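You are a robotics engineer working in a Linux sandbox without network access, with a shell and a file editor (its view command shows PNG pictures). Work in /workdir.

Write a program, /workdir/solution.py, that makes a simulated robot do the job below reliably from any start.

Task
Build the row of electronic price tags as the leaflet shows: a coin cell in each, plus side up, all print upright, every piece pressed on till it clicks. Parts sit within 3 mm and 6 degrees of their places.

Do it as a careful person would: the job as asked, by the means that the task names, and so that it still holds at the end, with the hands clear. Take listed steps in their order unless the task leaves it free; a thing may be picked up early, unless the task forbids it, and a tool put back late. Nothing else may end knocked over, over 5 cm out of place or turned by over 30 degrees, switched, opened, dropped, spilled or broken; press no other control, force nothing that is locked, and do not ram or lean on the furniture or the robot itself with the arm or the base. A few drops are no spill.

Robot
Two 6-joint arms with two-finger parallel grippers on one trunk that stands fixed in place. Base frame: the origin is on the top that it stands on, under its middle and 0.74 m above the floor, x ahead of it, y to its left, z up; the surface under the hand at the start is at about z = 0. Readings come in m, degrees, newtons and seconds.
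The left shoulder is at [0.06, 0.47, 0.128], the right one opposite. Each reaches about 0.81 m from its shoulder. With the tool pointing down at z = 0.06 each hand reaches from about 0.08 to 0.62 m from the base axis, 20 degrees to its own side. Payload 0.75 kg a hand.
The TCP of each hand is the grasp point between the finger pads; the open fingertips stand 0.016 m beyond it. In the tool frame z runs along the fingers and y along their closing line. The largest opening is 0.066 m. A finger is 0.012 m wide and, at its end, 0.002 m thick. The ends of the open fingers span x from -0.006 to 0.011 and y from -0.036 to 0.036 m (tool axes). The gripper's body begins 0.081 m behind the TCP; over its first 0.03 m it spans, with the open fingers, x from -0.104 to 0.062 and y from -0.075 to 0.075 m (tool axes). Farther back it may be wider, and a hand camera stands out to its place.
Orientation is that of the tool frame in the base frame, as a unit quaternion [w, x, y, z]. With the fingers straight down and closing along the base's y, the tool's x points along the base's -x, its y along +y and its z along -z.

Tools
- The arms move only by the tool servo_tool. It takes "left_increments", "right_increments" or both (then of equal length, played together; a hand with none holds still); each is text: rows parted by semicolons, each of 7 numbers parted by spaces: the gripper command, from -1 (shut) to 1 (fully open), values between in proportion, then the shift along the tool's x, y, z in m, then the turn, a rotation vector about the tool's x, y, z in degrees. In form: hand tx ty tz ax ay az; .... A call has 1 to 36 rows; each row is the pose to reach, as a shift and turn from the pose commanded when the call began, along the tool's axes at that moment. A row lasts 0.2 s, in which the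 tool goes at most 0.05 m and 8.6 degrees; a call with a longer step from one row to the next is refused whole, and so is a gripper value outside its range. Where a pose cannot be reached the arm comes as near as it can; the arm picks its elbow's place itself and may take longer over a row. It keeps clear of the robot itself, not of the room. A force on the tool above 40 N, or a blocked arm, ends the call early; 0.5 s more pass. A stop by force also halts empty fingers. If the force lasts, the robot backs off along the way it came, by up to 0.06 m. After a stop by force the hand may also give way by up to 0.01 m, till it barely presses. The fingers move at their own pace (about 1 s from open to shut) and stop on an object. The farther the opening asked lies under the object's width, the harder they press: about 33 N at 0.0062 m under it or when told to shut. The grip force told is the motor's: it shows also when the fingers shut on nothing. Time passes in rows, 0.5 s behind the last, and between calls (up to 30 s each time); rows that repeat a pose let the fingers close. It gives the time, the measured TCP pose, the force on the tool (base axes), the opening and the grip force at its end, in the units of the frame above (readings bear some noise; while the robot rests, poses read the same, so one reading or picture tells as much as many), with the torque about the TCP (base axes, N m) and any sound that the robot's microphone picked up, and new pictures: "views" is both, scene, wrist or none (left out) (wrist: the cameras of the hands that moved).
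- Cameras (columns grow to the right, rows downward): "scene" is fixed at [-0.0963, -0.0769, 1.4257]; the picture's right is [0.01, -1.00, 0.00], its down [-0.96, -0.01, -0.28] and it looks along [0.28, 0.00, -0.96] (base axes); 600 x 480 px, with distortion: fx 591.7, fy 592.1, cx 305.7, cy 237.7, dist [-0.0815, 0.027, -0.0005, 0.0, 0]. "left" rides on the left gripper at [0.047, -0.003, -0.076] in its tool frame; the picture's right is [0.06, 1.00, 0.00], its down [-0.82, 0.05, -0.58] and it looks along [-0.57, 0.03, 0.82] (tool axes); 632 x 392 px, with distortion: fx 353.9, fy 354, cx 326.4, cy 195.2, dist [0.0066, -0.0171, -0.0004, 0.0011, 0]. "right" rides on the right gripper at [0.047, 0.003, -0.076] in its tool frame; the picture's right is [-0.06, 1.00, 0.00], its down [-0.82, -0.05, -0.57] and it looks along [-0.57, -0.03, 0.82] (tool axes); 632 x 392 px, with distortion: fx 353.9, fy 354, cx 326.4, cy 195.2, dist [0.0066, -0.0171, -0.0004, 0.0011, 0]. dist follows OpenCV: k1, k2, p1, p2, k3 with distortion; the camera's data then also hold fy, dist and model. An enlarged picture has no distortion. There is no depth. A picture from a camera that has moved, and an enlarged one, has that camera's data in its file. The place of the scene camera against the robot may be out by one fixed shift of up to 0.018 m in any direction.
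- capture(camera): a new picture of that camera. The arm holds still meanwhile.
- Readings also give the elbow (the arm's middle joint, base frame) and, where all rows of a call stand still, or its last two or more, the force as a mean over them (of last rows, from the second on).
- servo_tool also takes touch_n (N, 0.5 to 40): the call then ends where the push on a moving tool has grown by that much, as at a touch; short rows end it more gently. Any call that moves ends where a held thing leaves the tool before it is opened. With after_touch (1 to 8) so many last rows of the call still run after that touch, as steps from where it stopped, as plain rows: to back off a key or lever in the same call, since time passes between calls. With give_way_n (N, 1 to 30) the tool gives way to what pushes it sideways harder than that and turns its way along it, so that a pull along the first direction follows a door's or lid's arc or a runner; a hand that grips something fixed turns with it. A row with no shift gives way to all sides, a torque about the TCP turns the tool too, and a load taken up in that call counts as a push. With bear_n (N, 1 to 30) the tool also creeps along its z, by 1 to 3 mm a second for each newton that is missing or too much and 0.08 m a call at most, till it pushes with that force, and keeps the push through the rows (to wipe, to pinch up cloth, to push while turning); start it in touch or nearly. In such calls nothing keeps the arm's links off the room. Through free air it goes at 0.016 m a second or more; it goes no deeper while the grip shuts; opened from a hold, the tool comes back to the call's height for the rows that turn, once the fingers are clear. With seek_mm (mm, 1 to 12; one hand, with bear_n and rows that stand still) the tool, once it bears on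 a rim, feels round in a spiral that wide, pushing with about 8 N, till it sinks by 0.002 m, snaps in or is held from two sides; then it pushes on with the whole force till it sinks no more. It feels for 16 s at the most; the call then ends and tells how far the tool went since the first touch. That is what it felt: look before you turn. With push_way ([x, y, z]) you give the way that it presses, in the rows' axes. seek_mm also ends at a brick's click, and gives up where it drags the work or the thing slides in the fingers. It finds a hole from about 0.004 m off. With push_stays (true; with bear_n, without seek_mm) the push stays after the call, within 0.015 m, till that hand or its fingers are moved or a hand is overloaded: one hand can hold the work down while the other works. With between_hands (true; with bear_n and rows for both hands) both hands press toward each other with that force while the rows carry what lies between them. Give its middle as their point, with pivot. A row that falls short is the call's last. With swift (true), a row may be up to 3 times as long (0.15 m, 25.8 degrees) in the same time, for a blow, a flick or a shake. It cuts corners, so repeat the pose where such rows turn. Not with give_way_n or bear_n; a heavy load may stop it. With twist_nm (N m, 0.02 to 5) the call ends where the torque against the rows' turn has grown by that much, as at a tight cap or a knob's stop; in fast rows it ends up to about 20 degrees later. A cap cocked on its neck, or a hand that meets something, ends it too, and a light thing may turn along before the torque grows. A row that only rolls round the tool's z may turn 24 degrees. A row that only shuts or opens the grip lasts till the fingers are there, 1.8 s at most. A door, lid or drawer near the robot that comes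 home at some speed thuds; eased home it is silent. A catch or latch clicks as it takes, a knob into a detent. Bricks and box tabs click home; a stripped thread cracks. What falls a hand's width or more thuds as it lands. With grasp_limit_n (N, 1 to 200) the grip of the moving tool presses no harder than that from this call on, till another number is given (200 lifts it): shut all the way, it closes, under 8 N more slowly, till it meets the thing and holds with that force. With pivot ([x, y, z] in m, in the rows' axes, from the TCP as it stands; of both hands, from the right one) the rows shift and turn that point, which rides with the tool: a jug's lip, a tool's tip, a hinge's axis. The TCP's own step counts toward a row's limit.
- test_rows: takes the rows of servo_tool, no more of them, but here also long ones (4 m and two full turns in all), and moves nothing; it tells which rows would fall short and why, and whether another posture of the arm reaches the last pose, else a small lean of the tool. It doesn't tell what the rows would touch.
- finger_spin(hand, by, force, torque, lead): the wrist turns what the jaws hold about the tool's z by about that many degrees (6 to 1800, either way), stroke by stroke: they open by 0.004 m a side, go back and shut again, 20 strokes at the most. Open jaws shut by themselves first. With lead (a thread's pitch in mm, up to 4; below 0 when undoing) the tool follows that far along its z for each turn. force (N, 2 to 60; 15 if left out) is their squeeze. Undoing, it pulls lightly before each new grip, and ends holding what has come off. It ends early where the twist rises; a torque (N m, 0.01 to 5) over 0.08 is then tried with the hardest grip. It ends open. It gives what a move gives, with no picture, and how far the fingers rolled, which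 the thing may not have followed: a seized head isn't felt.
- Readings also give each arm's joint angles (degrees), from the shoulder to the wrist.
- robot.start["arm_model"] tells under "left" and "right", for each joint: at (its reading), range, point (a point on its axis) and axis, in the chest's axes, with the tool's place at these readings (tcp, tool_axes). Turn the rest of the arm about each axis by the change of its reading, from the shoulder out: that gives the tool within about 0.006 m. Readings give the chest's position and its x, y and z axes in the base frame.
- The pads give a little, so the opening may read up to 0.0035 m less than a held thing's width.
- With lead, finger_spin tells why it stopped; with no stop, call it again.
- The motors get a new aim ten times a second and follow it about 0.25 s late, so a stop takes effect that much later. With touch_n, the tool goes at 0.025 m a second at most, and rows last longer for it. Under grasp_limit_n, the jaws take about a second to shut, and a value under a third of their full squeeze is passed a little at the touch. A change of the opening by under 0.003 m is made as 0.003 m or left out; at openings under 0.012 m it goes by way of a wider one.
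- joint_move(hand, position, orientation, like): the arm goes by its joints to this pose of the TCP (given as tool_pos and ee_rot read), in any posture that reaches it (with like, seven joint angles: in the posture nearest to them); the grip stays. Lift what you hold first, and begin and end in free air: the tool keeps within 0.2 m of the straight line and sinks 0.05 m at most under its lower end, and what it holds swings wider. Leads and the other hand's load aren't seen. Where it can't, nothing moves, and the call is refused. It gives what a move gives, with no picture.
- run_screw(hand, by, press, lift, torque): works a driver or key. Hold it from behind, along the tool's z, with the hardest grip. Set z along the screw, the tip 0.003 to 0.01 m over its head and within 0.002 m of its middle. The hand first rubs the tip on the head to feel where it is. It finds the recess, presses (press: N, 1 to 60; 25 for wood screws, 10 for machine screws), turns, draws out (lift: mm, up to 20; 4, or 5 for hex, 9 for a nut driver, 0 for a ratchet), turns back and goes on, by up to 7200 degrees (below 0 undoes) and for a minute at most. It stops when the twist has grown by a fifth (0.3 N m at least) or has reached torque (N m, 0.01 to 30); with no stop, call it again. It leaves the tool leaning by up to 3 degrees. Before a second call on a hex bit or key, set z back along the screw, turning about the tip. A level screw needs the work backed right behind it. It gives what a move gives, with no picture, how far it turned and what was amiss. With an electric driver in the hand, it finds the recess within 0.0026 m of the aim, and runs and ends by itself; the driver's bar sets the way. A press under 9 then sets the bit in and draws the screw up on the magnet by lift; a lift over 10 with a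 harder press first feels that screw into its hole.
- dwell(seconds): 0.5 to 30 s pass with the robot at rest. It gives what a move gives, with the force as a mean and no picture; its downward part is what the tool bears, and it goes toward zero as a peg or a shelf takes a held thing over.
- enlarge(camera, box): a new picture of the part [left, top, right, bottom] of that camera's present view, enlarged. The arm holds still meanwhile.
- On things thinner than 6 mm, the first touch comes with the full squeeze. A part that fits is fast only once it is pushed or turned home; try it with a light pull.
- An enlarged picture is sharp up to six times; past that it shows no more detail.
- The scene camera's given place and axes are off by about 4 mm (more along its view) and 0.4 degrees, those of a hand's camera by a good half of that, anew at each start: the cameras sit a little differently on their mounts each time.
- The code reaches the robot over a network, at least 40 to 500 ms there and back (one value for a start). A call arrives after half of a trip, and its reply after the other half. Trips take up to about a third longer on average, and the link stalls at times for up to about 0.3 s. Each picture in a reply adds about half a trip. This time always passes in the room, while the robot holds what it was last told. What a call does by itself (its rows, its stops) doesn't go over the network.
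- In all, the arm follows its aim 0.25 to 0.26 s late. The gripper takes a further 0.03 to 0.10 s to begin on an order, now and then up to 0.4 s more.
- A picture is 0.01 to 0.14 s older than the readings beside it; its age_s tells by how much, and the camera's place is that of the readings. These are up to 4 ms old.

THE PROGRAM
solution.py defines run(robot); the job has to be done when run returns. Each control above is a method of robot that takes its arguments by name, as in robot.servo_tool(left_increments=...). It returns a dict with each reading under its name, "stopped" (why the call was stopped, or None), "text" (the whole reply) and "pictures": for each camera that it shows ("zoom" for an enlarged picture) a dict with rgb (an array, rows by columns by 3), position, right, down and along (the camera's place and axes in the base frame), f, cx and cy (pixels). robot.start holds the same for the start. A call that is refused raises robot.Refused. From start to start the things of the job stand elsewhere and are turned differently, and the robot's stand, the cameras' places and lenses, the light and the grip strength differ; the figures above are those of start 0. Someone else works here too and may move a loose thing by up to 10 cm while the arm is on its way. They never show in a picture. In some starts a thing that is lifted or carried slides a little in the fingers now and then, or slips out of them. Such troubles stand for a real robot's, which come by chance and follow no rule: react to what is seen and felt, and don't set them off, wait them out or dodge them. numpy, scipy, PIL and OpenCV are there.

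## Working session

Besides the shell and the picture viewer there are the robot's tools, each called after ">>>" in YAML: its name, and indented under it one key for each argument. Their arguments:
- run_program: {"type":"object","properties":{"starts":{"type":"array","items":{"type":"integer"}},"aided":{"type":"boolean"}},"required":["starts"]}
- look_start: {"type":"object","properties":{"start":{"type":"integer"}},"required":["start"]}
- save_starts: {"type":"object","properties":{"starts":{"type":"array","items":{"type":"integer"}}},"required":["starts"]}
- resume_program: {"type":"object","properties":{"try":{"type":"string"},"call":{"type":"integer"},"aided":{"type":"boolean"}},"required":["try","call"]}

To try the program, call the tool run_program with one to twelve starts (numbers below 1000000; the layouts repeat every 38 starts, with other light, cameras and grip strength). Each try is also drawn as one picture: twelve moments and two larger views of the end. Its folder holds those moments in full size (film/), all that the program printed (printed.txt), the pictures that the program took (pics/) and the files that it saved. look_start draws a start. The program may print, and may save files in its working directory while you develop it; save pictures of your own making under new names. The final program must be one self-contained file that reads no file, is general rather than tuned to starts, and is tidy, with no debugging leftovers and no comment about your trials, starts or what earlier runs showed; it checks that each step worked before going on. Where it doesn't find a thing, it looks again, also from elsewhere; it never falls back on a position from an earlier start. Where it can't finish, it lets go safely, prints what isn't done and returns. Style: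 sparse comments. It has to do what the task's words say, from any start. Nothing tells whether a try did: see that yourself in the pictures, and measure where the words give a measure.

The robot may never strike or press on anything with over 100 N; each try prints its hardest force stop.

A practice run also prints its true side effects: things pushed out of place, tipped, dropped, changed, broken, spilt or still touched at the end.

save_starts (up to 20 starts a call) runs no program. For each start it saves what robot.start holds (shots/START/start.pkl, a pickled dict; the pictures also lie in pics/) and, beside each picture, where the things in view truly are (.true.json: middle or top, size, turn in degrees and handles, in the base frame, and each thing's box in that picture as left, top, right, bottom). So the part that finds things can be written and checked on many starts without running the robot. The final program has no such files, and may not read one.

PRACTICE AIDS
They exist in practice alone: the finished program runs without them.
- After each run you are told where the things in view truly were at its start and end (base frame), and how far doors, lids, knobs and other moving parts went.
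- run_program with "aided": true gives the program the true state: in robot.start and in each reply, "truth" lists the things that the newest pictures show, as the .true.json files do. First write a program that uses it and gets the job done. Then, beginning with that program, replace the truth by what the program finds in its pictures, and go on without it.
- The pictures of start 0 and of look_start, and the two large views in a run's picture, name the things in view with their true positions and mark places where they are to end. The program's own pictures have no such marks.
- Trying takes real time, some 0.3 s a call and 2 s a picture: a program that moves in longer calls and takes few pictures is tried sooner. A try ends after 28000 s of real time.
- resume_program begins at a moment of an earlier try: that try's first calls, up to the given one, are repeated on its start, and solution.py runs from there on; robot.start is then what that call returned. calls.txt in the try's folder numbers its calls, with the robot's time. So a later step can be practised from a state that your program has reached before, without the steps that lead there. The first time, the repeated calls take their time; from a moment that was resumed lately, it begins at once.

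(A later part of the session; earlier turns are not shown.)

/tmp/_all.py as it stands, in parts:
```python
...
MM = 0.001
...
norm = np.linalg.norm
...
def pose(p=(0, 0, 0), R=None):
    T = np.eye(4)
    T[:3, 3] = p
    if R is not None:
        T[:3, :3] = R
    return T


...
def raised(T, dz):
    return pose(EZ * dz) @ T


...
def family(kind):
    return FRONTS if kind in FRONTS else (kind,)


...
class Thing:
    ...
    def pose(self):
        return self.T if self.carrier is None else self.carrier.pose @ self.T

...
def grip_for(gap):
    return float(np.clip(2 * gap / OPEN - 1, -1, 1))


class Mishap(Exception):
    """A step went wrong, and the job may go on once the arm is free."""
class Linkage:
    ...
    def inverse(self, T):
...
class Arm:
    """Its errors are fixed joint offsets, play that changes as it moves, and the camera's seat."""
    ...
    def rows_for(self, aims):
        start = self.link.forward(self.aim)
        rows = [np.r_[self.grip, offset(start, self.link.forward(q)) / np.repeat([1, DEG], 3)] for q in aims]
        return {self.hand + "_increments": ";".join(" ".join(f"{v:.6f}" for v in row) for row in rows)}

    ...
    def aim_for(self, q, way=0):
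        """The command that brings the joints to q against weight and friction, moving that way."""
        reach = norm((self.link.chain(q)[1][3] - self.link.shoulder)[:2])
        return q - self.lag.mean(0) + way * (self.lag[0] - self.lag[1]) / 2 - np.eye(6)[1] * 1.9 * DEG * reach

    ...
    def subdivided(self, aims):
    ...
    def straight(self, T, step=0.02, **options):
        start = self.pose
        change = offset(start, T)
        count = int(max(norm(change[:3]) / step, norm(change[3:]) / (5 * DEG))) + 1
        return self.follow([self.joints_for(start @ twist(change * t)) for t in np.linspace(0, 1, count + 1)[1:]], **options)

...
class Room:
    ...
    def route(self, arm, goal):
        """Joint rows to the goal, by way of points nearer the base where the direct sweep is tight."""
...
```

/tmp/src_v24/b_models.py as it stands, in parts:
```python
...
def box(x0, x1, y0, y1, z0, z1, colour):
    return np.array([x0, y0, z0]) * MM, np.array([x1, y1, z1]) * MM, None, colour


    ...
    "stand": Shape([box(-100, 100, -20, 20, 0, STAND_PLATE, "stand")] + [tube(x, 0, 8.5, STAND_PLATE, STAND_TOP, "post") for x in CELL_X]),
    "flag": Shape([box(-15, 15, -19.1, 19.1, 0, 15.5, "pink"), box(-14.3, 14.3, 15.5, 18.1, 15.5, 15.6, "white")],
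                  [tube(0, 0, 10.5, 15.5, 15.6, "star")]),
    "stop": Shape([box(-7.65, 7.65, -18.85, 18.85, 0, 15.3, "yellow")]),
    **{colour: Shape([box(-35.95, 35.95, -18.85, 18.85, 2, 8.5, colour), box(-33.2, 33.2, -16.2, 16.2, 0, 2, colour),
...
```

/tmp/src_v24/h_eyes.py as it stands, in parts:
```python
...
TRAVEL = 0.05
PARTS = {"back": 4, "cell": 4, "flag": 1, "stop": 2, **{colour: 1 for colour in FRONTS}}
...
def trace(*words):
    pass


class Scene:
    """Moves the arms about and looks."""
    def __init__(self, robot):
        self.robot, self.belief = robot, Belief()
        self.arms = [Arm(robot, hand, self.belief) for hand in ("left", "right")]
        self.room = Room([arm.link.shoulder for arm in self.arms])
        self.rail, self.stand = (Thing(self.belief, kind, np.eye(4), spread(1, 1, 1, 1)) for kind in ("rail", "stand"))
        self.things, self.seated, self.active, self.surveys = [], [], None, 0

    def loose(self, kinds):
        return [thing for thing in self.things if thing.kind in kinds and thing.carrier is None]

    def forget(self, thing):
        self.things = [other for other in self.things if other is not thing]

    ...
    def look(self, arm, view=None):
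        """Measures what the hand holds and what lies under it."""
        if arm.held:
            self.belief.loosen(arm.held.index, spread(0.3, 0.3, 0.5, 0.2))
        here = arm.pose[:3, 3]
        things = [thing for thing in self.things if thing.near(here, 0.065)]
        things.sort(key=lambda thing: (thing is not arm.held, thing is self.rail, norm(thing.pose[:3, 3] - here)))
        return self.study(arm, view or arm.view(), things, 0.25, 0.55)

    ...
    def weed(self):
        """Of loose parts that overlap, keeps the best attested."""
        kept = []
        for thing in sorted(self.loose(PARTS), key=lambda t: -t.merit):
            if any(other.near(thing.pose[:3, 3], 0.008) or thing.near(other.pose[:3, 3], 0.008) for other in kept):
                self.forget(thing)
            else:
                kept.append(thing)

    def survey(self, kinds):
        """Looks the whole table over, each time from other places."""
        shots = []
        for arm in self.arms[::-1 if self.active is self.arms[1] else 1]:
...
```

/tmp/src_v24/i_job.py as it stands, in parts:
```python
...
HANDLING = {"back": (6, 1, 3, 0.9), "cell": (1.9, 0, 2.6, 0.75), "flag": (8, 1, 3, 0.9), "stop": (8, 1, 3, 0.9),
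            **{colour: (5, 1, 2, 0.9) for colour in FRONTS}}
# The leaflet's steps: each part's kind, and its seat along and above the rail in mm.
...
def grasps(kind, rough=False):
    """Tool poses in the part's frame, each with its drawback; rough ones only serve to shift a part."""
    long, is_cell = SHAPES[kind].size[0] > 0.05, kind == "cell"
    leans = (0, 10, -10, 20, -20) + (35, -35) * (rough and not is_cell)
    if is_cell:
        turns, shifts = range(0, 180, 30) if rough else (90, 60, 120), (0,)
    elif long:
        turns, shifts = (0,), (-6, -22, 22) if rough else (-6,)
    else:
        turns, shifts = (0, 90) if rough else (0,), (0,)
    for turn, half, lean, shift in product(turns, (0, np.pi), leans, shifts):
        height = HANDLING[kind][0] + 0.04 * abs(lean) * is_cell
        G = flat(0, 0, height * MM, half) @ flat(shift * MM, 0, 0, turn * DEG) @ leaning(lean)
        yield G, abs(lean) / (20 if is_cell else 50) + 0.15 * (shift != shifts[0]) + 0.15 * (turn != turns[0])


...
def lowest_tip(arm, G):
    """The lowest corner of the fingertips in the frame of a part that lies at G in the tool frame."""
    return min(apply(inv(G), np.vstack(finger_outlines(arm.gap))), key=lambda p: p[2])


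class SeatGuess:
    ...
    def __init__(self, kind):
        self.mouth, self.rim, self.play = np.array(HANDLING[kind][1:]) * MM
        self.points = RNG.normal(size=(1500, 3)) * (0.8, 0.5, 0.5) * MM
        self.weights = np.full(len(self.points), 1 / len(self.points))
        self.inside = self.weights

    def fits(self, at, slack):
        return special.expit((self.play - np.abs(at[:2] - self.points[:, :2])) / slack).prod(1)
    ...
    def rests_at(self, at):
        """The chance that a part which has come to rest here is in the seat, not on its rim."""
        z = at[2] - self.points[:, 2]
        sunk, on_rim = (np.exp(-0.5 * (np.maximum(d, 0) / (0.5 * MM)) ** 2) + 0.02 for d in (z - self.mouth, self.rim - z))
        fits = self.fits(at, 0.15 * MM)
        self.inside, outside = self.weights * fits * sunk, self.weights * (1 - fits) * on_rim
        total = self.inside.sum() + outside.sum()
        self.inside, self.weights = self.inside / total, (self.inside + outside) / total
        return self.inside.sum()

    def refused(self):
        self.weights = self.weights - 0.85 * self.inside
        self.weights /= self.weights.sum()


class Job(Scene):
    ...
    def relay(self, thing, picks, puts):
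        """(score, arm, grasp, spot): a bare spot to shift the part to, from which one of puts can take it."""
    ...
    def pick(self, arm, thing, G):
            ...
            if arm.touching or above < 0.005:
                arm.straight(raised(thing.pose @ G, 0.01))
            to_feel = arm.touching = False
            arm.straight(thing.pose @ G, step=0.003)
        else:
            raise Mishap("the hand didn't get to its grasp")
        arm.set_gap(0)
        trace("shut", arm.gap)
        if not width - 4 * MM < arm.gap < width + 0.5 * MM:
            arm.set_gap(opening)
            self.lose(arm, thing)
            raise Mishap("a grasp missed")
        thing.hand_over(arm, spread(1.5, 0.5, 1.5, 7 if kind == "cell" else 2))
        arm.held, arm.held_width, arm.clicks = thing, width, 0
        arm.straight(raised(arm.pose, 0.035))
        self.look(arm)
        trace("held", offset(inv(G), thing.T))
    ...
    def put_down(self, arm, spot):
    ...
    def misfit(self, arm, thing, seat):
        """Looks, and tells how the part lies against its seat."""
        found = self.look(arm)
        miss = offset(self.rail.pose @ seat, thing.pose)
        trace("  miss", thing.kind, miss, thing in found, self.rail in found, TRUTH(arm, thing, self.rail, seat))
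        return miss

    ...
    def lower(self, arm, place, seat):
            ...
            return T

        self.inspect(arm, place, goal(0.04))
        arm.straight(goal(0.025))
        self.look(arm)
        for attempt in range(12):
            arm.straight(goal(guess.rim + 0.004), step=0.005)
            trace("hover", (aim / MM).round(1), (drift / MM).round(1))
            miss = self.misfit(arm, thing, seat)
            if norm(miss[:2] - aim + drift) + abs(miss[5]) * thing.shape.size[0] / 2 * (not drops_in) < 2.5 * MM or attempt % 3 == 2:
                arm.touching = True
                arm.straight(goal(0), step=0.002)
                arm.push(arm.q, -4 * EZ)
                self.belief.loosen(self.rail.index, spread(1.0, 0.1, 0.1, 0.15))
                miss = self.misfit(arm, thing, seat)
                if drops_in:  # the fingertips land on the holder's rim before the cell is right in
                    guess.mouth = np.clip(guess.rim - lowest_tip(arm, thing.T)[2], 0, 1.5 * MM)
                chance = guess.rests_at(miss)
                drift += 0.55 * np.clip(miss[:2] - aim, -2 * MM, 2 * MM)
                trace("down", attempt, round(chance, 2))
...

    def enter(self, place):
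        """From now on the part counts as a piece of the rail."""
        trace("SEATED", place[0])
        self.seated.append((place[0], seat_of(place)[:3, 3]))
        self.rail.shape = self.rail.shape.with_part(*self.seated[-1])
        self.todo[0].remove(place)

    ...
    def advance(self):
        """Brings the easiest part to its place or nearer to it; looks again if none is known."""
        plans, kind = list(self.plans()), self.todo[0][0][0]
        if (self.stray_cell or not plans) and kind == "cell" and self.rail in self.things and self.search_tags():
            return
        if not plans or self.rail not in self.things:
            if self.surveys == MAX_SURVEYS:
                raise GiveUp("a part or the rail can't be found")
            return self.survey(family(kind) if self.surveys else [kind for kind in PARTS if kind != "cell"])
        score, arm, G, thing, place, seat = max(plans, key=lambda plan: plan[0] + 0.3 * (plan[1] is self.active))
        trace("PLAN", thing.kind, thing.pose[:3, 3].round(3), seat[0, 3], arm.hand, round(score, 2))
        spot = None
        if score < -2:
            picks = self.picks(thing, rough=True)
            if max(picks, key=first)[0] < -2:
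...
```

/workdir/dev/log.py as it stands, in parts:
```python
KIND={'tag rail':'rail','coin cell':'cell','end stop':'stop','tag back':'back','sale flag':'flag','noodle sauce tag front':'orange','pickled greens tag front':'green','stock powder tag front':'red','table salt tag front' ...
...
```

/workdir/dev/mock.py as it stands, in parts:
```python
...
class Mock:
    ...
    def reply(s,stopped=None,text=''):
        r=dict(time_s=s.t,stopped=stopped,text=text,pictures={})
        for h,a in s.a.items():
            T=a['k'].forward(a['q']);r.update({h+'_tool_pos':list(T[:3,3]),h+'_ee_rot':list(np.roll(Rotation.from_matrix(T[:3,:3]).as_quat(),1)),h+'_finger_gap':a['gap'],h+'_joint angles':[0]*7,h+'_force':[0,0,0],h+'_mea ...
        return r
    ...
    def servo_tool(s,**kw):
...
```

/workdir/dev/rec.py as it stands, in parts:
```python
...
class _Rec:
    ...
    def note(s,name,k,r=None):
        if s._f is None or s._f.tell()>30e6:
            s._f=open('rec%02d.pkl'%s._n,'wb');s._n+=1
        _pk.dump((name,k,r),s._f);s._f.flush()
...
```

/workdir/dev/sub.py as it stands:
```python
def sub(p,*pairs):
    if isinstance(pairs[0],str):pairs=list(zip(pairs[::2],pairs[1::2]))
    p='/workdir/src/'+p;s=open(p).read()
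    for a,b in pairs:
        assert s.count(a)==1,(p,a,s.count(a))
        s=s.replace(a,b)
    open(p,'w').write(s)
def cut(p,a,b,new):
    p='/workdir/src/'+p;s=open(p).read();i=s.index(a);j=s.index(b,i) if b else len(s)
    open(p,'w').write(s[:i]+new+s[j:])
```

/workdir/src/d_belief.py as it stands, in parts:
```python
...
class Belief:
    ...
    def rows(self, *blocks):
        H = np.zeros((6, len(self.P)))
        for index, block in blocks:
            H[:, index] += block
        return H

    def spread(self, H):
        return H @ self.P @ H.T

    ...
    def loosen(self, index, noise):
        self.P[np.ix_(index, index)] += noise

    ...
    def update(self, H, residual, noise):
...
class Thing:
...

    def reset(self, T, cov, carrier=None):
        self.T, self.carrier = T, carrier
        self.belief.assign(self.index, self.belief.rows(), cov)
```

View /workdir/dev/m.png

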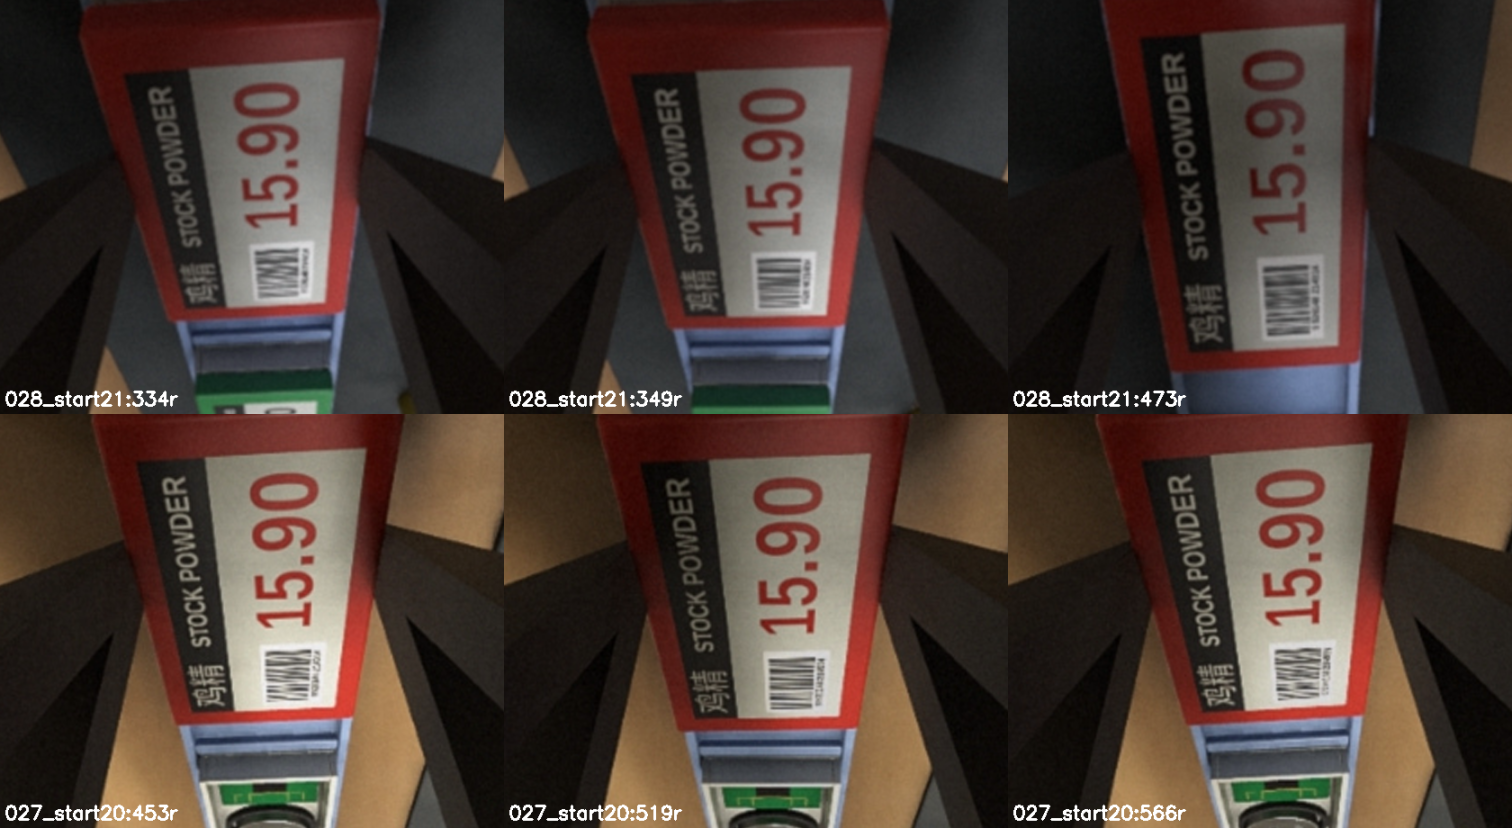

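```bash
cd /workdir/dev; cat > _e.py <<'EOF'
from sub import *
sub('b_models.py','''box(-15, 15, -19.1, 19.1, 0, 15.5, "pink"), box(-14.3, 14.3, 15.5, 18.1, 15.5, 15.6, "white")''',
 '''box(-14.8, 14.8, -18.8, 18.8, 0.4, 15.5, "pink"), box(-14.1, 14.1, 15.3, 17.8, 15.5, 15.6, "white")''',
 'box(-7.65, 7.65, -18.85, 18.85, 0, 15.3, "yellow")','box(-7.55, 7.55, -18.55, 18.55, 0.4, 15.3, "yellow")')
sub('d_belief.py','''    def reset(self, T, cov, carrier=None):
        self.T, self.carrier = T, carrier
''','''    def centre(self):
        """The jaws hold a part midway between them."""
        H = self.T[1:2, :3] @ self.belief.rows((self.index, np.eye(6)))[:3]
        self.belief.update(H, -self.T[1:2, 3], (0.3 * MM) ** 2)

    def reset(self, T, cov):
        self.T = T
''')
sub('h_eyes.py','''            self.belief.loosen(arm.held.index, spread(0.3, 0.3, 0.5, 0.2))
''','''            self.belief.loosen(arm.held.index, spread(0.3, 0.3, 0.5, 0.2))
            arm.held.centre()
''')
sub('i_job.py','**{colour: (5, 1, 2, 0.9)','**{colour: (5.3, 1, 2, 0.9)',
 'HANDLING[kind][0] + 0.04 * abs(lean) * is_cell','HANDLING[kind][0] + 0.04 * abs(lean)',
 '''RNG.normal(size=(1500, 3)) * (0.8, 0.5, 0.5) * MM''','''RNG.standard_t(4, size=(2000, 3)) * (0.7, 0.45, 0.45) * MM''',
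 '''        self.inside = self.weights

''','''        self.inside, self.doubt = self.weights, 0.02

''',
 '** 2) + 0.02 for d in','** 2) + self.doubt for d in',
 '''        self.weights /= self.weights.sum()
''','''        self.weights /= self.weights.sum()
        self.doubt *= 3
''',
 'arm.gap < width + 0.5 * MM','arm.gap < width + MM',
 '''            miss = self.misfit(arm, thing, seat)
            if norm(miss[:2] - aim + drift)''','''            miss = self.misfit(arm, thing, seat)
            if presses and lowest_tip(arm, thing.T)[2] < guess.rim + 0.3 * MM:
                raise Mishap("the fingers have slid down the part")
            if norm(miss[:2] - aim + drift)''')
EOF
python3 _e.py; cd ..; grep -n "reset(" src/*.py dev/log.py dev/rec.py; dev/build.sh dev/log.py dev/rec.py; grep -B3 -A6 'located rail' runs/028_start8/log.txt | cut -c1-150 | head -30; grep -E 'located|lost rail|see rail' runs/028_start8/log.txt | head -24 | cut -c1-130
```

```text
src/d_belief.py:101:    def reset(self, T, cov):
src/h_eyes.py:191:                thing.reset(raised(T @ HALF_TURN if T[1, 0] > 0 else T, 0.0015), spread(8, 2, 1.5, 2))
1859 solution.py
  30  126 p13    found black [ 0.386 -0.329  0.005] 1.76 2.4 True
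  32  134 p14      try green [ 0.303 -0.411] 0.81 0.98 0.88 166
  32  134 p14    found green [ 0.305 -0.41   0.008] 1.87 1.9 True
  32  134 p14    located rail [0.696 0.063 0.   ] 0.61
  32  134 p14    see rail 0.56 143 [ -8.7  12.8 -20.9  -5.5  -0.6  -5.6] 5
  32  134 p14    see rail 0.53 194 [-1.4  3.3 11.9 45.4  3.  -2.3] 13
  32  134 p14    lost rail 0.53 194
  32  134 p14    located stand [0.23  0.027 0.   ] 0.86
  32  134 p14    see stand 0.99 181 [-4.8 -3.1 -2.2  0.3 -3.   4. ] 3
  32  134 p14    see stand 0.67 142 [ 4.6 -0.8 10.8 -2.9 -2.5 -0.1] 2
--
  60  244 p27    found back [0.293 0.488 0.004] 1.24 6.1 True
  62  249 p28      try back [0.291 0.488] 0.95 0.8 0.79 242
  62  249 p28    found back [0.293 0.486 0.007] 1.59 1.6 True
  62  249 p28    located rail [0.348 0.008 0.   ] 0.8
  62  249 p28    see rail 0.71 164 [-4.4  1.2 25.1  0.6  9.2 -0.3] 3
  62  249 p28    see rail 0.65 791 [ 0.1 -0.1  4.4 -0.1 -0.7 -0.2] 1
  62  249 p28    see rail 0.67 781 [ 0.2 -0.2  4.7 -0.2 -0.7 -0.2] 1
  62  249 p28    lost rail 0.67 781
  62  249 p28    see rail 0.84 344 [ 0.7 -4.6 -2.1 -0.1 -0.3 -0.2] 1
  62  249 p28    see rail 0.86 275 [-3.8  1.1  3.1 -2.3  2.  -0.2] 1
  32  134 p14    located rail [0.696 0.063 0.   ] 0.61
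  32  134 p14    see rail 0.56 143 [ -8.7  12.8 -20.9  -5.5  -0.6  -5.6] 5
  32  134 p14    see rail 0.53 194 [-1.4  3.3 11.9 45.4  3.  -2.3] 13
  32  134 p14    lost rail 0.53 194
  32  134 p14    located stand [0.23  0.027 0.   ] 0.86
  62  249 p28    located rail [0.348 0.008 0.   ] 0.8
  62  249 p28    see rail 0.71 164 [-4.4  1.2 25.1  0.6  9.2 -0.3] 3
  62  249 p28    see rail 0.65 791 [ 0.1 -0.1  4.4 -0.1 -0.7 -0.2] 1
  62  249 p28    see rail 0.67 781 [ 0.2 -0.2  4.7 -0.2 -0.7 -0.2] 1
  62  249 p28    lost rail 0.67 781
  62  249 p28    see rail 0.84 344 [ 0.7 -4.6 -2.1 -0.1 -0.3 -0.2] 1
  62  249 p28    see rail 0.86 275 [-3.8  1.1  3.1 -2.3  2.  -0.2] 1
  62  249 p28    see rail 0.73 187 [ 4.5 -0.8 12.4 -1.5 -5.3 -0.4] 3
  62  249 p28    see rail 0.71 830 [-1.7  1.5  5.3 -1.4 -0.6  0.4] 1
  62  249 p28    see rail 1.0 141 [-0.3  2.1 -0.8  4.7  0.   0.3] 2
  62  249 p28    see rail 0.99 325 [ 1.5  0.2  0.1  0.6 -1.1  0.1] 1
  78  294 p34    see rail 0.99 341 [-1.7  0.1  1.9 -0.1 -0.5 -0. ] 1
  80  297 p35    see rail 0.96 359 [-1.1  0.3  1.5  0.1 -0.2  0.1] 1
  82  300 p36    see rail 0.95 346 [-0.4 -0.1  0.3 -0.   0.   0.1] 0
  85  306 p37    see rail 0.93 343 [ 0.5 -0.5  0.7 -0.1 -0.4  0.1] 1
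 107  356 p43    see rail 1.0 339 [ 0.4  0.1  0.2 -0.4 -0.3  0. ] 0
 109  359 p44    see rail 0.95 385 [-0.6  0.   1.1 -0.1  0.2  0.2] 1
 111  362 p45    see rail 0.95 396 [-0.5 -0.9  0.2 -0.1 -0.   0.2] 1
 114  367 p46    see rail 0.95 393 [ 0.3  0.2  0.3 -0.1 -0.1  0.1] 0
```

```bash
cd /workdir/runs; for f in 02[2-8]*/log.txt; do n=$(grep -c 'part slipped' $f); [ $n -gt 0 ] && echo "$f $n" && grep -A12 'part slipped' $f | grep -E 'slipped|LOSE|found|SIGN' | head -4 | cut -c1-110; done; ls -d 02[2-8]* | wc -l
```

```text
022_start10/log.txt 1
 141  304 p47 MISHAP the part slipped
 144  307 p48 LOSE back [0.191 0.449 0.036]
 147  312 p49    found back [0.185 0.443 0.001] 1.5 inf True
022_start7/log.txt 1
 265  538 p89 MISHAP the part slipped
 268  541 p90 LOSE cell [ 0.222 -0.023  0.049]
 271  549 p91    found cell [ 0.224 -0.009  0.006] 1.7 1214.0 True
026_start19/log.txt 1
 484  937 p165 MISHAP the part slipped
 488  940 p166 SIGN [  0.2   0.6 -48. ]
026_start22/log.txt 1
2931 3668 p943 MISHAP the part slipped
2934 3671 p944 LOSE cell [ 0.218 -0.1    0.036]
2937 3678 p945    found cell [ 0.224 -0.104 -0.004] 1.47 inf True
028_start23/log.txt 1
 244  513 p84 MISHAP the part slipped
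 247  517 p85 LOSE cell [ 0.366 -0.057  0.048]
38
```

```bash
cd /workdir/dev; cat > _e.py <<'EOF'
from sub import *
sub('h_eyes.py','''        self.forget(thing)
        kinds, point = family(thing.kind), thing.pose[:3, 3] * (1, 1, 0)
        known = len(self.loose(kinds))
''','''        self.forget(thing)
        self.lost.append(thing)
        self.search(arm, family(thing.kind), thing.pose[:3, 3] * (1, 1, 0))

    def search(self, arm, kinds, point):
        known = len(self.loose(kinds))
''',
'self.things, self.seated, self.active, self.surveys = [], [], None, 0','self.things, self.lost, self.seated, self.active, self.surveys = [], [], [], None, 0')
sub('i_job.py','''    def enter(self, place):''','''    def uncover(self, kinds):
        """Shifts a loose part that a lost one may lean on or lie under; False if there is none."""
        pairs = [(norm((thing.pose - lost.pose)[:2, 3]), thing) for thing in self.loose(PARTS) for lost in self.lost
                 if lost.kind in kinds and not thing.shifts]
        distance, thing = min(pairs, key=first, default=(np.inf, None))
        if distance > 0.11:
            return False
        trace("UNCOVER", thing.kind)
        thing.shifts += 1
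        point, picks = thing.pose[:3, 3], self.picks(thing, rough=True)
        score, arm, G, spot = self.relay(thing, picks, picks)
        if score > -6:
            self.pick(arm, thing, G)
            self.put_down(arm, spot)
            self.search(arm, kinds, point)
        return True

    def enter(self, place):''',
'''        if not plans or self.rail not in self.things:
''','''        if not plans and self.uncover(family(kind)):
            return
        if not plans or self.rail not in self.things:
''')
EOF
python3 _e.py; cat fault.py; cat > fault2.py <<'EOF'


# dev only: lets go of carried parts now and then, to try the recovery
_FR=np.random.default_rng()
_follow=Arm.follow;_travel=Scene.travel;_DROPS=[0]
def _tr(s,arm,T):
    far=norm(arm.pose[:2,3]-T[:2,3])
    if arm.held is not None and far>0.08 and _DROPS[0]<7 and _FR.random()<(0.5 if arm.held.kind in('cell','stop','flag') else 0.25):
        _DROPS[0]+=1
        low=TRAVEL+0.02-arm.pose[2,3]
        if low>0.01:arm.straight(raised(arm.pose,low))
        path=s.room.route(arm,arm.link.inverse(raised(T,max(0,TRAVEL+0.02-T[2,3]))))
        aims=arm.subdivided([arm.aim_for(q) for q in path])[:34];k=_FR.integers(0,max(1,min(len(aims),8)))
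        aims=(aims+aims[-1:]*2)[:k+3];rows=arm.rows_for(aims);key=list(rows)[0];r=rows[key].split(';');g=grip_for(arm.gap+.007)
        rows[key]=';'.join(r[:k]+['%f '%g+x.split(' ',1)[1] for x in r[k:]])
        trace('DROP',arm.held.kind)
        arm.note(arm.robot.servo_tool(**rows));arm.aim=arm.q if arm.reply['stopped'] else aims[-1]
        arm.astray=True;arm.gap=0.0;arm.grip=-1.0
        raise Mishap('the part slipped')
    _travel(s,arm,T)
Scene.travel=_tr
MAX_SETBACKS=30
_lose=Scene.search
def _ls(s,arm,kinds,point):
    _lose(s,arm,kinds,point)
    trace('AFTER',*['%s %s t%d'%(KIND[t['name']],np.round(t['centre'],3),t['tilt']) for t in LAST if KIND.get(t['name']) in kinds and norm(np.array(t['centre'])-point)<.15])
Scene.search=_ls
EOF
cd ..; dev/build.sh dev/log.py dev/rec.py dev/fault2.py
```

```text
# dev only: lets go of cells off their holders
_lower=Job.lower;OFF=[(4,0,12),(-4,0,-12),(0,4,12),(-7,3,-15),(14,-3,15),(2,-3,-10),(3,7,10),(-2.5,0,0),(-3,-3,0),(3,3,0)]
def _l(self,arm,place,seat):
    if place[0]!='cell' or not OFF:return _lower(self,arm,place,seat)
    x,y,a=OFF.pop(0);g=lambda h:self.rail.pose@seat@flat(x*MM,y*MM,h,a*DEG)@inv(arm.held.T)
    self.inspect(arm,place,g(.04));arm.straight(g(.02));self.look(arm);arm.touching=True;arm.straight(g(.004+.003*(abs(y)>5)),step=.003);trace('FAULT',x,y,a);return True
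Job.lower=_l
STEPS=STEPS[:2]
1908 solution.py
```

>>> run_program:
  starts: [25,26,27,28,29,30]
  aided: true

```text
start 25: the program ran to its end; ended at 1505 s after 785 calls; force stops 0; side effects: none; picture: runs/029_start25/film.png
truly, at the start (base frame, m): tag rail middle [0.361, 0.134, 0.007], turned -96.0 degrees; coin cell middle [0.249, 0.071, 0.016], turned -98.0 degrees; coin cell middle [0.242, 0.022, 0.016], turned -98.0 degrees; end stop middle [0.475, -0.028, 0.008], turned 121.0 degrees; tag back middle [0.279, 0.416, 0.006], turned -153.0 degrees; noodle sauce tag front middle [0.269, -0.362, 0.005], turned 109.0 degrees; tag back middle [0.252, 0.34, 0.006], turned -171.0 degrees; pickled greens tag front middle [0.085, -0.193, 0.005], turned 6.0 degrees; sale flag middle [0.48, -0.125, 0.008], turned 158.0 degrees; tag back middle [0.47, 0.305, 0.006], turned -52.0 degrees; stock powder tag front middle [0.409, -0.342, 0.005], turned 1.0 degrees; tag back middle [0.227, 0.223, 0.006], turned -40.0 degrees; table salt tag front middle [0.41, -0.197, 0.008], turned -114.0 degrees; end stop middle [0.456, -0.293, 0.008], turned -95.0 degrees; rubber mat middle [0.379, -0.016, 0.002], turned -91.0 degrees; cell stand middle [0.238, -0.003, 0.007], turned -98.0 degrees
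truly, at the end (base frame, m): tag rail middle [0.36, 0.133, 0.007], turned -103.0 degrees; coin cell middle [0.375, 0.201, 0.013], turned -52.0 degrees; coin cell middle [0.35, 0.089, 0.013], turned -149.0 degrees; coin cell middle [0.285, 0.077, 0.003], turned -143.0 degrees; coin cell middle [0.332, 0.014, 0.013], turned -103.0 degrees; end stop middle [0.475, -0.028, 0.008], turned 121.0 degrees; tag back middle [0.39, 0.265, 0.013], turned -103.0 degrees; noodle sauce tag front middle [0.269, -0.362, 0.005], turned 109.0 degrees; tag back middle [0.347, 0.078, 0.013], turned -103.0 degrees; pickled greens tag front middle [0.085, -0.193, 0.005], turned 6.0 degrees; sale flag middle [0.48, -0.125, 0.008], turned 158.0 degrees; tag back middle [0.329, 0.002, 0.013], turned -103.0 degrees; stock powder tag front middle [0.409, -0.342, 0.005], turned 1.0 degrees; tag back middle [0.372, 0.189, 0.013], turned -103.0 degrees; table salt tag front middle [0.41, -0.197, 0.008], turned -114.0 degrees; end stop middle [0.456, -0.293, 0.008], turned -95.0 degrees
Stopped: a part or the rail can't be found. Not fitted: cell, orange, green, red, black, flag, stop, stop

start 26: the program ran to its end; ended at 1569 s after 736 calls; force stops 0; side effects: none; picture: runs/029_start26/film.png
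truly, at the start (base frame, m): tag rail middle [0.333, 0.018, 0.007], turned -92.0 degrees; coin cell middle [0.235, 0.034, 0.016], turned -93.0 degrees; coin cell middle [0.232, -0.016, 0.016], turned -93.0 degrees; coin cell middle [0.229, -0.066, 0.016], turned -93.0 degrees; coin cell middle [0.227, -0.116, 0.016], turned -93.0 degrees; end stop middle [0.424, 0.439, 0.008], turned 156.0 degrees; tag back middle [0.223, 0.404, 0.006], turned -83.0 degrees; noodle sauce tag front middle [0.128, 0.022, 0.005], turned 23.0 degrees; pickled greens tag front middle [0.141, -0.175, 0.005], turned 130.0 degrees; sale flag middle [0.429, 0.003, 0.008], turned -115.0 degrees; tag back middle [0.195, 0.122, 0.006], turned -4.0 degrees; stock powder tag front middle [0.408, -0.451, 0.005], turned 109.0 degrees; tag back middle [0.327, 0.394, 0.006], turned -64.0 degrees; table salt tag front middle [0.423, -0.32, 0.005], turned -30.0 degrees; end stop middle [0.102, -0.292, 0.008], turned 109.0 degrees; rubber mat middle [0.333, 0.018, 0.002], turned -92.0 degrees
truly, at the end (base frame, m): tag rail middle [0.328, 0.009, 0.007], turned -92.0 degrees; end stop middle [0.334, 0.194, 0.015], turned -90.0 degrees; tag back middle [0.323, -0.126, 0.013], turned -92.0 degrees; noodle sauce tag front middle [0.332, 0.144, 0.021], turned -92.0 degrees; tag back middle [0.326, -0.048, 0.013], turned -92.0 degrees; pickled greens tag front middle [0.329, 0.066, 0.021], turned -92.0 degrees; sale flag middle [0.328, 0.009, 0.015], turned -91.0 degrees; tag back middle [0.329, 0.066, 0.013], turned -92.0 degrees; stock powder tag front middle [0.326, -0.048, 0.021], turned -91.0 degrees; tag back middle [0.332, 0.144, 0.013], turned -92.0 degrees; table salt tag front middle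 [0.323, -0.126, 0.021], turned -92.0 degrees; end stop middle [0.321, -0.176, 0.015], turned -90.0 degrees; price tag leaflet middle [0.577, 0.263, 0.133], turned -92.0 degrees; price tag chart middle [0.596, -0.235, 0.133], turned -86.0 degrees

start 27: the program ran to its end; ended at 1315 s after 703 calls; force stops 0; side effects: none; picture: runs/029_start27/film.png
truly, at the start (base frame, m): tag rail middle [0.415, -0.026, 0.007], turned -102.0 degrees; coin cell middle [0.27, 0.025, 0.016], turned -90.0 degrees; coin cell middle [0.27, -0.025, 0.016], turned -90.0 degrees; coin cell middle [0.27, -0.075, 0.016], turned -90.0 degrees; coin cell middle [0.27, -0.125, 0.016], turned -90.0 degrees; end stop middle [0.464, 0.251, 0.008], turned 86.0 degrees; tag back middle [0.246, 0.142, 0.006], turned 37.0 degrees; noodle sauce tag front middle [0.332, -0.357, 0.005], turned -4.0 degrees; tag back middle [0.189, 0.035, 0.006], turned 26.0 degrees; pickled greens tag front middle [0.238, -0.395, 0.005], turned 32.0 degrees; sale flag middle [0.407, -0.443, 0.008], turned -59.0 degrees; tag back middle [0.235, 0.365, 0.006], turned -38.0 degrees; stock powder tag front middle [0.215, -0.208, 0.005], turned 119.0 degrees; tag back middle [0.29, 0.255, 0.006], turned 173.0 degrees; table salt tag front middle [0.473, -0.367, 0.005], turned -142.0 degrees; end stop middle [0.328, -0.167, 0.01], turned -107.0 degrees
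truly, at the end (base frame, m): tag rail middle [0.415, -0.027, 0.007], turned -102.0 degrees; coin cell middle [0.391, -0.147, 0.013], turned -102.0 degrees; coin cell middle [0.406, -0.071, 0.013], turned -102.0 degrees; coin cell middle [0.265, -0.088, 0.013], turned -128.0 degrees; coin cell middle [0.17, -0.013, 0.003], turned -115.0 degrees; end stop middle [0.464, 0.251, 0.008], turned 86.0 degrees; tag back middle [0.442, 0.105, 0.013], turned -101.0 degrees; noodle sauce tag front middle [0.332, -0.357, 0.005], turned -4.0 degrees; tag back middle [0.388, -0.159, 0.013], turned -102.0 degrees; pickled greens tag front middle [0.238, -0.395, 0.005], turned 32.0 degrees; sale flag middle [0.407, -0.443, 0.008], turned -59.0 degrees; tag back middle [0.403, -0.083, 0.013], turned -102.0 degrees; stock powder tag front middle [0.215, -0.208, 0.005], turned 119.0 degrees; tag back middle [0.426, 0.029, 0.013], turned -102.0 degrees; table salt tag front middle [0.473, -0.367, 0.005], turned -142.0 degrees; end stop middle [0.322, -0.278, 0.008], turned 59.0 degrees
Stopped: a part or the rail can't be found. Not fitted: cell, cell, orange, green, red, black, flag, stop, stop

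start 28: the program ran to its end; ended at 1189 s after 706 calls; force stops 0; side effects: none; picture: runs/029_start28/film.png
truly, at the start (base frame, m): tag rail middle [0.39, -0.05, 0.007], turned -90.0 degrees; coin cell middle [0.273, 0.051, 0.016], turned -91.0 degrees; coin cell middle [0.272, 0.001, 0.016], turned -91.0 degrees; coin cell middle [0.271, -0.049, 0.016], turned -91.0 degrees; coin cell middle [0.269, -0.099, 0.016], turned -91.0 degrees; end stop middle [0.397, 0.212, 0.008], turned -137.0 degrees; tag back middle [0.25, 0.383, 0.006], turned -18.0 degrees; noodle sauce tag front middle [0.474, -0.25, 0.005], turned 79.0 degrees; tag back middle [0.141, -0.011, 0.006], turned -77.0 degrees; pickled greens tag front middle [0.218, -0.225, 0.005], turned -78.0 degrees; sale flag middle [0.3, -0.283, 0.008], turned 51.0 degrees; tag back middle [0.332, 0.287, 0.006], turned 173.0 degrees; stock powder tag front middle [0.377, -0.401, 0.005], turned -173.0 degrees; tag back middle [0.177, 0.137, 0.006], turned 119.0 degrees; table salt tag front middle [0.116, -0.274, 0.005], turned -116.0 degrees; end stop middle [0.451, 0.056, 0.01], turned -16.0 degrees
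truly, at the end (base frame, m): tag rail middle [0.39, -0.051, 0.007], turned -90.0 degrees; tag back middle [0.39, 0.006, 0.013], turned -91.0 degrees; tag back middle [0.39, -0.108, 0.013], turned -90.0 degrees; pickled greens tag front middle [0.39, 0.006, 0.021], turned -90.0 degrees; sale flag middle [0.39, -0.051, 0.015], turned -90.0 degrees; stock powder tag front middle [0.39, -0.108, 0.021], turned -90.0 degrees; tag back middle [0.39, -0.186, 0.013], turned -91.0 degrees; table salt tag front middle [0.39, -0.186, 0.021], turned -90.0 degrees; end stop middle [0.39, -0.236, 0.015], turned -90.0 degrees; price tag chart middle [0.623, -0.28, 0.133], turned -93.0 degrees; price tag leaflet middle [0.576, 0.199, 0.133], turned -90.0 degrees

start 29: the program ran to its end; ended at 1460 s after 693 calls; force stops 0; side effects: none; picture: runs/029_start29/film.png
truly, at the start (base frame, m): tag rail middle [0.39, -0.05, 0.007], turned -90.0 degrees; coin cell middle [0.285, 0.03, 0.016], turned -122.0 degrees; coin cell middle [0.258, -0.012, 0.016], turned -122.0 degrees; coin cell middle [0.232, -0.054, 0.016], turned -122.0 degrees; coin cell middle [0.206, -0.097, 0.016], turned -122.0 degrees; end stop middle [0.189, 0.147, 0.008], turned 136.0 degrees; tag back middle [0.084, 0.133, 0.006], turned -65.0 degrees; noodle sauce tag front middle [0.38, -0.338, 0.005], turned 146.0 degrees; tag back middle [0.348, 0.376, 0.006], turned -119.0 degrees; pickled greens tag front middle [0.479, -0.07, 0.005], turned 82.0 degrees; sale flag middle [0.357, -0.451, 0.008], turned 49.0 degrees; tag back middle [0.309, 0.235, 0.006], turned -105.0 degrees; stock powder tag front middle [0.472, -0.433, 0.005], turned 64.0 degrees; tag back middle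 [0.467, 0.261, 0.006], turned 113.0 degrees; table salt tag front middle [0.291, -0.232, 0.005], turned 85.0 degrees; end stop middle [0.214, -0.261, 0.008], turned -46.0 degrees
truly, at the end (base frame, m): tag rail middle [0.392, -0.043, 0.007], turned -90.0 degrees; coin cell middle [0.392, 0.025, 0.013], turned -90.0 degrees; coin cell middle [0.275, 0.001, 0.008], turned -84.0 degrees; coin cell middle [0.392, -0.088, 0.013], turned -90.0 degrees; coin cell middle [0.392, -0.167, 0.013], turned -89.0 degrees; end stop middle [0.189, 0.147, 0.008], turned 136.0 degrees; tag back middle [0.391, 0.014, 0.013], turned -90.0 degrees; noodle sauce tag front middle [0.38, -0.338, 0.005], turned 146.0 degrees; tag back middle [0.392, -0.178, 0.013], turned -89.0 degrees; pickled greens tag front middle [0.479, -0.07, 0.005], turned 82.0 degrees; sale flag middle [0.357, -0.451, 0.008], turned 49.0 degrees; tag back middle [0.391, 0.092, 0.013], turned -90.0 degrees; stock powder tag front middle [0.472, -0.433, 0.005], turned 64.0 degrees; tag back middle [0.392, -0.1, 0.013], turned -90.0 degrees; table salt tag front middle [0.291, -0.232, 0.005], turned 85.0 degrees; end stop middle [0.214, -0.261, 0.008], turned -46.0 degrees
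Stopped: a part or the rail can't be found. Not fitted: cell, orange, green, red, black, flag, stop, stop

start 30: the program ran to its end; ended at 947 s after 438 calls; force stops 0; side effects: none; picture: runs/029_start30/film.png
truly, at the start (base frame, m): tag rail middle [0.39, -0.05, 0.007], turned -90.0 degrees; coin cell middle [0.251, 0.015, 0.016], turned -85.0 degrees; coin cell middle [0.255, -0.035, 0.016], turned -85.0 degrees; coin cell middle [0.259, -0.085, 0.016], turned -85.0 degrees; coin cell middle [0.263, -0.135, 0.016], turned -85.0 degrees; end stop middle [0.172, 0.074, 0.008], turned -141.0 degrees; tag back middle [0.275, 0.343, 0.006], turned 112.0 degrees; noodle sauce tag front middle [0.165, -0.209, 0.005], turned 130.0 degrees; tag back middle [0.393, 0.404, 0.006], turned -150.0 degrees; pickled greens tag front middle [0.361, -0.457, 0.005], turned -93.0 degrees; sale flag middle [0.454, -0.371, 0.008], turned 110.0 degrees; tag back middle [0.486, 0.309, 0.006], turned 22.0 degrees; stock powder tag front middle [0.361, -0.315, 0.005], turned -175.0 degrees; tag back middle [0.491, 0.16, 0.006], turned 167.0 degrees; table salt tag front middle [0.237, -0.49, 0.005], turned -12.0 degrees; end stop middle [0.312, 0.014, 0.008], turned 174.0 degrees
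truly, at the end (base frame, m): tag rail middle [0.388, -0.049, 0.007], turned -90.0 degrees; coin cell middle [0.177, -0.02, 0.003], turned 149.0 degrees; coin cell middle [0.225, -0.058, 0.012], turned -43.0 degrees; coin cell middle [0.259, -0.084, 0.016], turned -85.0 degrees; coin cell middle [0.263, -0.134, 0.016], turned -85.0 degrees; end stop middle [0.219, 0.098, 0.008], turned -120.0 degrees; tag back middle [0.388, 0.086, 0.013], turned -90.0 degrees; noodle sauce tag front middle [0.165, -0.209, 0.005], turned 130.0 degrees; tag back middle [0.388, 0.008, 0.013], turned -90.0 degrees; pickled greens tag front middle [0.361, -0.457, 0.005], turned -93.0 degrees; sale flag middle [0.454, -0.371, 0.008], turned 110.0 degrees; tag back middle [0.388, -0.106, 0.013], turned -90.0 degrees; stock powder tag front middle [0.361, -0.315, 0.005], turned -175.0 degrees; tag back middle [0.302, 0.048, 0.016], turned 153.0 degrees; table salt tag front middle [0.237, -0.49, 0.005], turned -12.0 degrees; end stop middle [0.312, 0.012, 0.008], turned 175.0 degrees
Stopped: a part or the rail can't be found. Not fitted: back, cell, cell, cell, cell, orange, green, red, black, flag, stop, stop
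```

```bash
cd /workdir/dev; for d in ../runs/029*; do echo "== $d"; grep -E 'DROP|AFTER|UNCOVER|MISHAP|SEATED|DRAG|!! servo.*(force|block)' $d/log.txt | grep -v 'part slipped' | sed -E 's/^ *([0-9]+) +[0-9]+ p[0-9]+ +/\1 /; s/SEATED /+/; s/MISHAP a part wasn.t where it had been seen/notthere/' | cut -c1-130 | tr '\n' ';' | cut -c1-1500; echo; done
```

```text
== ../runs/029_start25
60 +back;90 +back;121 +back;134 DROP back;141 AFTER back [0.355 0.079 0.013] t0 back [0.438 0.189 0.008] t5 back [0.367 0.193 0.013] t0;158 DROP back;165 AFTER back [0.355 0.079 0.013] t0 back [0.3   0.001 0.006] t0;177 AFTER back [0.353 0.079 0.013] t0 back [0.3   0.002 0.006] t0;177 MISHAP a grasp missed;189 AFTER back [0.352 0.079 0.013] t0 back [0.3   0.002 0.006] t0;189 MISHAP a grasp missed;201 AFTER back [0.352 0.079 0.013] t0 back [0.298 0.003 0.006] t0;201 MISHAP a grasp missed;213 AFTER back [0.351 0.079 0.013] t0 back [0.297 0.003 0.006] t0;213 MISHAP a grasp missed;225 AFTER back [0.35  0.079 0.013] t0 back [0.295 0.004 0.006] t0;225 MISHAP a grasp missed;237 AFTER back [0.349 0.079 0.013] t0 back [0.294 0.004 0.006] t0;237 MISHAP a grasp missed;253 AFTER back [0.348 0.08  0.013] t0 back [0.292 0.005 0.006] t0;253 MISHAP a grasp missed;265 AFTER back [0.347 0.081 0.013] t0 back [0.29  0.006 0.006] t0;265 MISHAP a grasp missed;277 AFTER back [0.347 0.081 0.013] t0 back [0.289 0.006 0.006] t0;277 MISHAP a grasp missed;289 AFTER back [0.347 0.081 0.013] t0 back [0.287 0.007 0.006] t0;289 MISHAP a grasp missed;289 DRAG -1.2 left 0 [-0.011 -0.049 -0.   ];300 AFTER back [0.348 0.08  0.013] t0 back [ 0.284 -0.025  0.006] t0;367 +back;383 DROP cell;404 AFTER cell [0.249 0.071 0.016] t0 cell [0.241 0.02  0.016] t0 cell [ 0.235 -0.028  0.016] t0 cell [ 0.228 -0.077  0.016] t0;436 +cell;454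 DROP cell;478 AFTER cell [0.248 0.071 0.016] t0 cell [0.285 0.077 0.003] t180 cell [0

== ../runs/029_start26
60 +back;68 AFTER back [0.223 0.404 0.006] t0 back [0.132 0.329 0.006] t0;68 notthere;98 +back;149 +back;200 +back;228 DROP cell;243 AFTER cell [ 0.269 -0.023  0.003] t0 cell [ 0.232 -0.016  0.016] t0 cell [ 0.229 -0.066  0.016] t0 cell [ 0.227 -0.116  0.016];275 +cell;289 DROP cell;307 AFTER cell [ 0.269 -0.023  0.003] t0 cell [ 0.329 -0.022  0.013] t0 cell [ 0.293 -0.059  0.006] t0 cell [ 0.227 -0.116  0.016];334 +cell;352 DROP cell;367 AFTER cell [ 0.266 -0.005  0.003] t0 cell [ 0.329 -0.023  0.013] t0 cell [ 0.292 -0.059  0.006] t0;390 +cell;426 +cell;450 +orange;464 DROP red;471 AFTER red [ 0.388 -0.413  0.005] t0 black [ 0.423 -0.32   0.005] t0;494 +black;513 DROP red;520 AFTER red [ 0.399 -0.359  0.005] t0;533 DROP red;540 AFTER red [ 0.406 -0.27   0.005] t0 black [ 0.325 -0.113  0.021] t0;564 +green;604 MISHAP the fingers have slid down the part;623 DROP red;630 AFTER red [ 0.151 -0.055  0.005] t0;654 +red;678 +flag;706 +stop;732 +stop;

== ../runs/029_start27
56 DROP back;63 AFTER back [ 0.228 -0.001  0.014] t15;85 +back;116 +back;133 DROP back;140 AFTER back [0.443 0.106 0.013] t0 back [0.299 0.243 0.006] t0;167 +back;222 +back;251 +cell;308 +cell;347 AFTER cell [ 0.391 -0.147  0.013] t0 cell [ 0.406 -0.071  0.013] t0 cell [ 0.265 -0.088  0.013] t29 cell [ 0.27  -0.125  0.016;391 DROP cell;407 AFTER cell [ 0.265 -0.088  0.013] t29 cell [ 0.17  -0.013  0.003] t180;425 UNCOVER stop;435 DROP stop;442 AFTER stop [ 0.311 -0.162  0.008] t0;461 UNCOVER stop;493 AFTER cell [ 0.391 -0.147  0.013] t0 cell [ 0.406 -0.071  0.013] t0 cell [ 0.265 -0.088  0.013] t29;

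== ../runs/029_start28
59 +back;91 +back;119 +back;148 +back;177 +cell;237 +cell;269 MISHAP the hand didn't get to its grasp;286 DROP cell;301 AFTER cell [0.33  0.068 0.004] t8;330 +cell;345 DROP cell;367 AFTER cell [ 0.39  -0.095  0.013] t0 cell [0.39  0.096 0.013] t0 cell [ 0.304 -0.076  0.003] t0;393 +cell;418 +red;444 +green;474 +black;523 +orange;536 DROP flag;543 AFTER flag [ 0.296 -0.278  0.008] t0;552 DROP flag;559 AFTER flag [ 0.313 -0.252  0.008] t0;568 DROP flag;575 AFTER flag [ 0.315 -0.249  0.008] t0;596 +flag;623 +stop;654 DROP stop;661 AFTER stop [ 0.232 -0.02   0.008] t0;670 DROP stop;678 AFTER stop [ 0.342 -0.11   0.011] t0;702 +stop;

== ../runs/029_start29
59 +back;88 +back;131 DROP back;148 AFTER back [0.391 0.007 0.013] t0 back [0.272 0.004 0.019] t27 back [0.391 0.085 0.013] t0;159 DROP back;167 AFTER back [0.391 0.085 0.013] t0 back [0.449 0.24  0.006] t0;178 DROP back;185 AFTER back [0.391 0.085 0.013] t0 back [0.449 0.24  0.006] t0;195 DROP back;209 AFTER back [0.272 0.004 0.019] t27 back [0.29  0.079 0.009] t6;219 DROP back;226 AFTER back [0.272 0.004 0.019] t27 back [0.29  0.083 0.008] t6;248 +back;250 UNCOVER cell;260 AFTER cell [0.285 0.033 0.016] t0 cell [ 0.26  -0.009  0.018] t27 cell [ 0.232 -0.054  0.016] t0 cell [ 0.206 -0.097  0.016] t;260 notthere;260 UNCOVER cell;280 AFTER cell [0.286 0.035 0.016] t0 cell [ 0.26  -0.008  0.017] t25 cell [ 0.232 -0.054  0.016] t0 cell [ 0.206 -0.097  0.016] t;280 MISHAP a grasp missed;280 UNCOVER cell;282 MISHAP a part lies otherwise than it seemed;282 UNCOVER cell;306 AFTER back [0.391 0.008 0.013] t0 back [0.271 0.007 0.018] t25 back [0.391 0.086 0.013] t0;332 AFTER back [0.159 0.055 0.006] t0;332 notthere;352 DROP back;359 AFTER back [0.391 0.008 0.013] t0 back [0.212 0.007 0.008] t4;368 DROP back;375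 AFTER back [0.216 0.005 0.009] t5;398 +back;448 +cell;481 +cell;528 +cell;

== ../runs/029_start30
47 DROP back;54 AFTER back [0.401 0.216 0.006] t0 back [0.491 0.16  0.006] t0;80 +back;108 +back;159 +back;173 DROP back;189 AFTER back [0.302 0.048 0.016] t20;189 UNCOVER cell;202 DROP cell;209 AFTER cell [0.229 0.005 0.007] t23 cell [ 0.255 -0.034  0.016] t0 cell [ 0.259 -0.084  0.016] t0 cell [ 0.263 -0.134  0.016] t;209 UNCOVER cell;240 AFTER back [0.302 0.048 0.016] t20;240 UNCOVER stop;270 AFTER back [0.302 0.048 0.016] t20;270 UNCOVER cell;284 DROP cell;291 AFTER cell [ 0.177 -0.02   0.003] t0 cell [ 0.236 -0.047  0.008] t0 cell [ 0.259 -0.084  0.016] t0 cell [ 0.263 -0.134  0.016];291 UNCOVER cell;304 DROP cell;320 AFTER cell [ 0.177 -0.02   0.003] t0 cell [ 0.225 -0.058  0.012] t90 cell [ 0.259 -0.084  0.016] t0 cell [ 0.263 -0.134  0.016;
```

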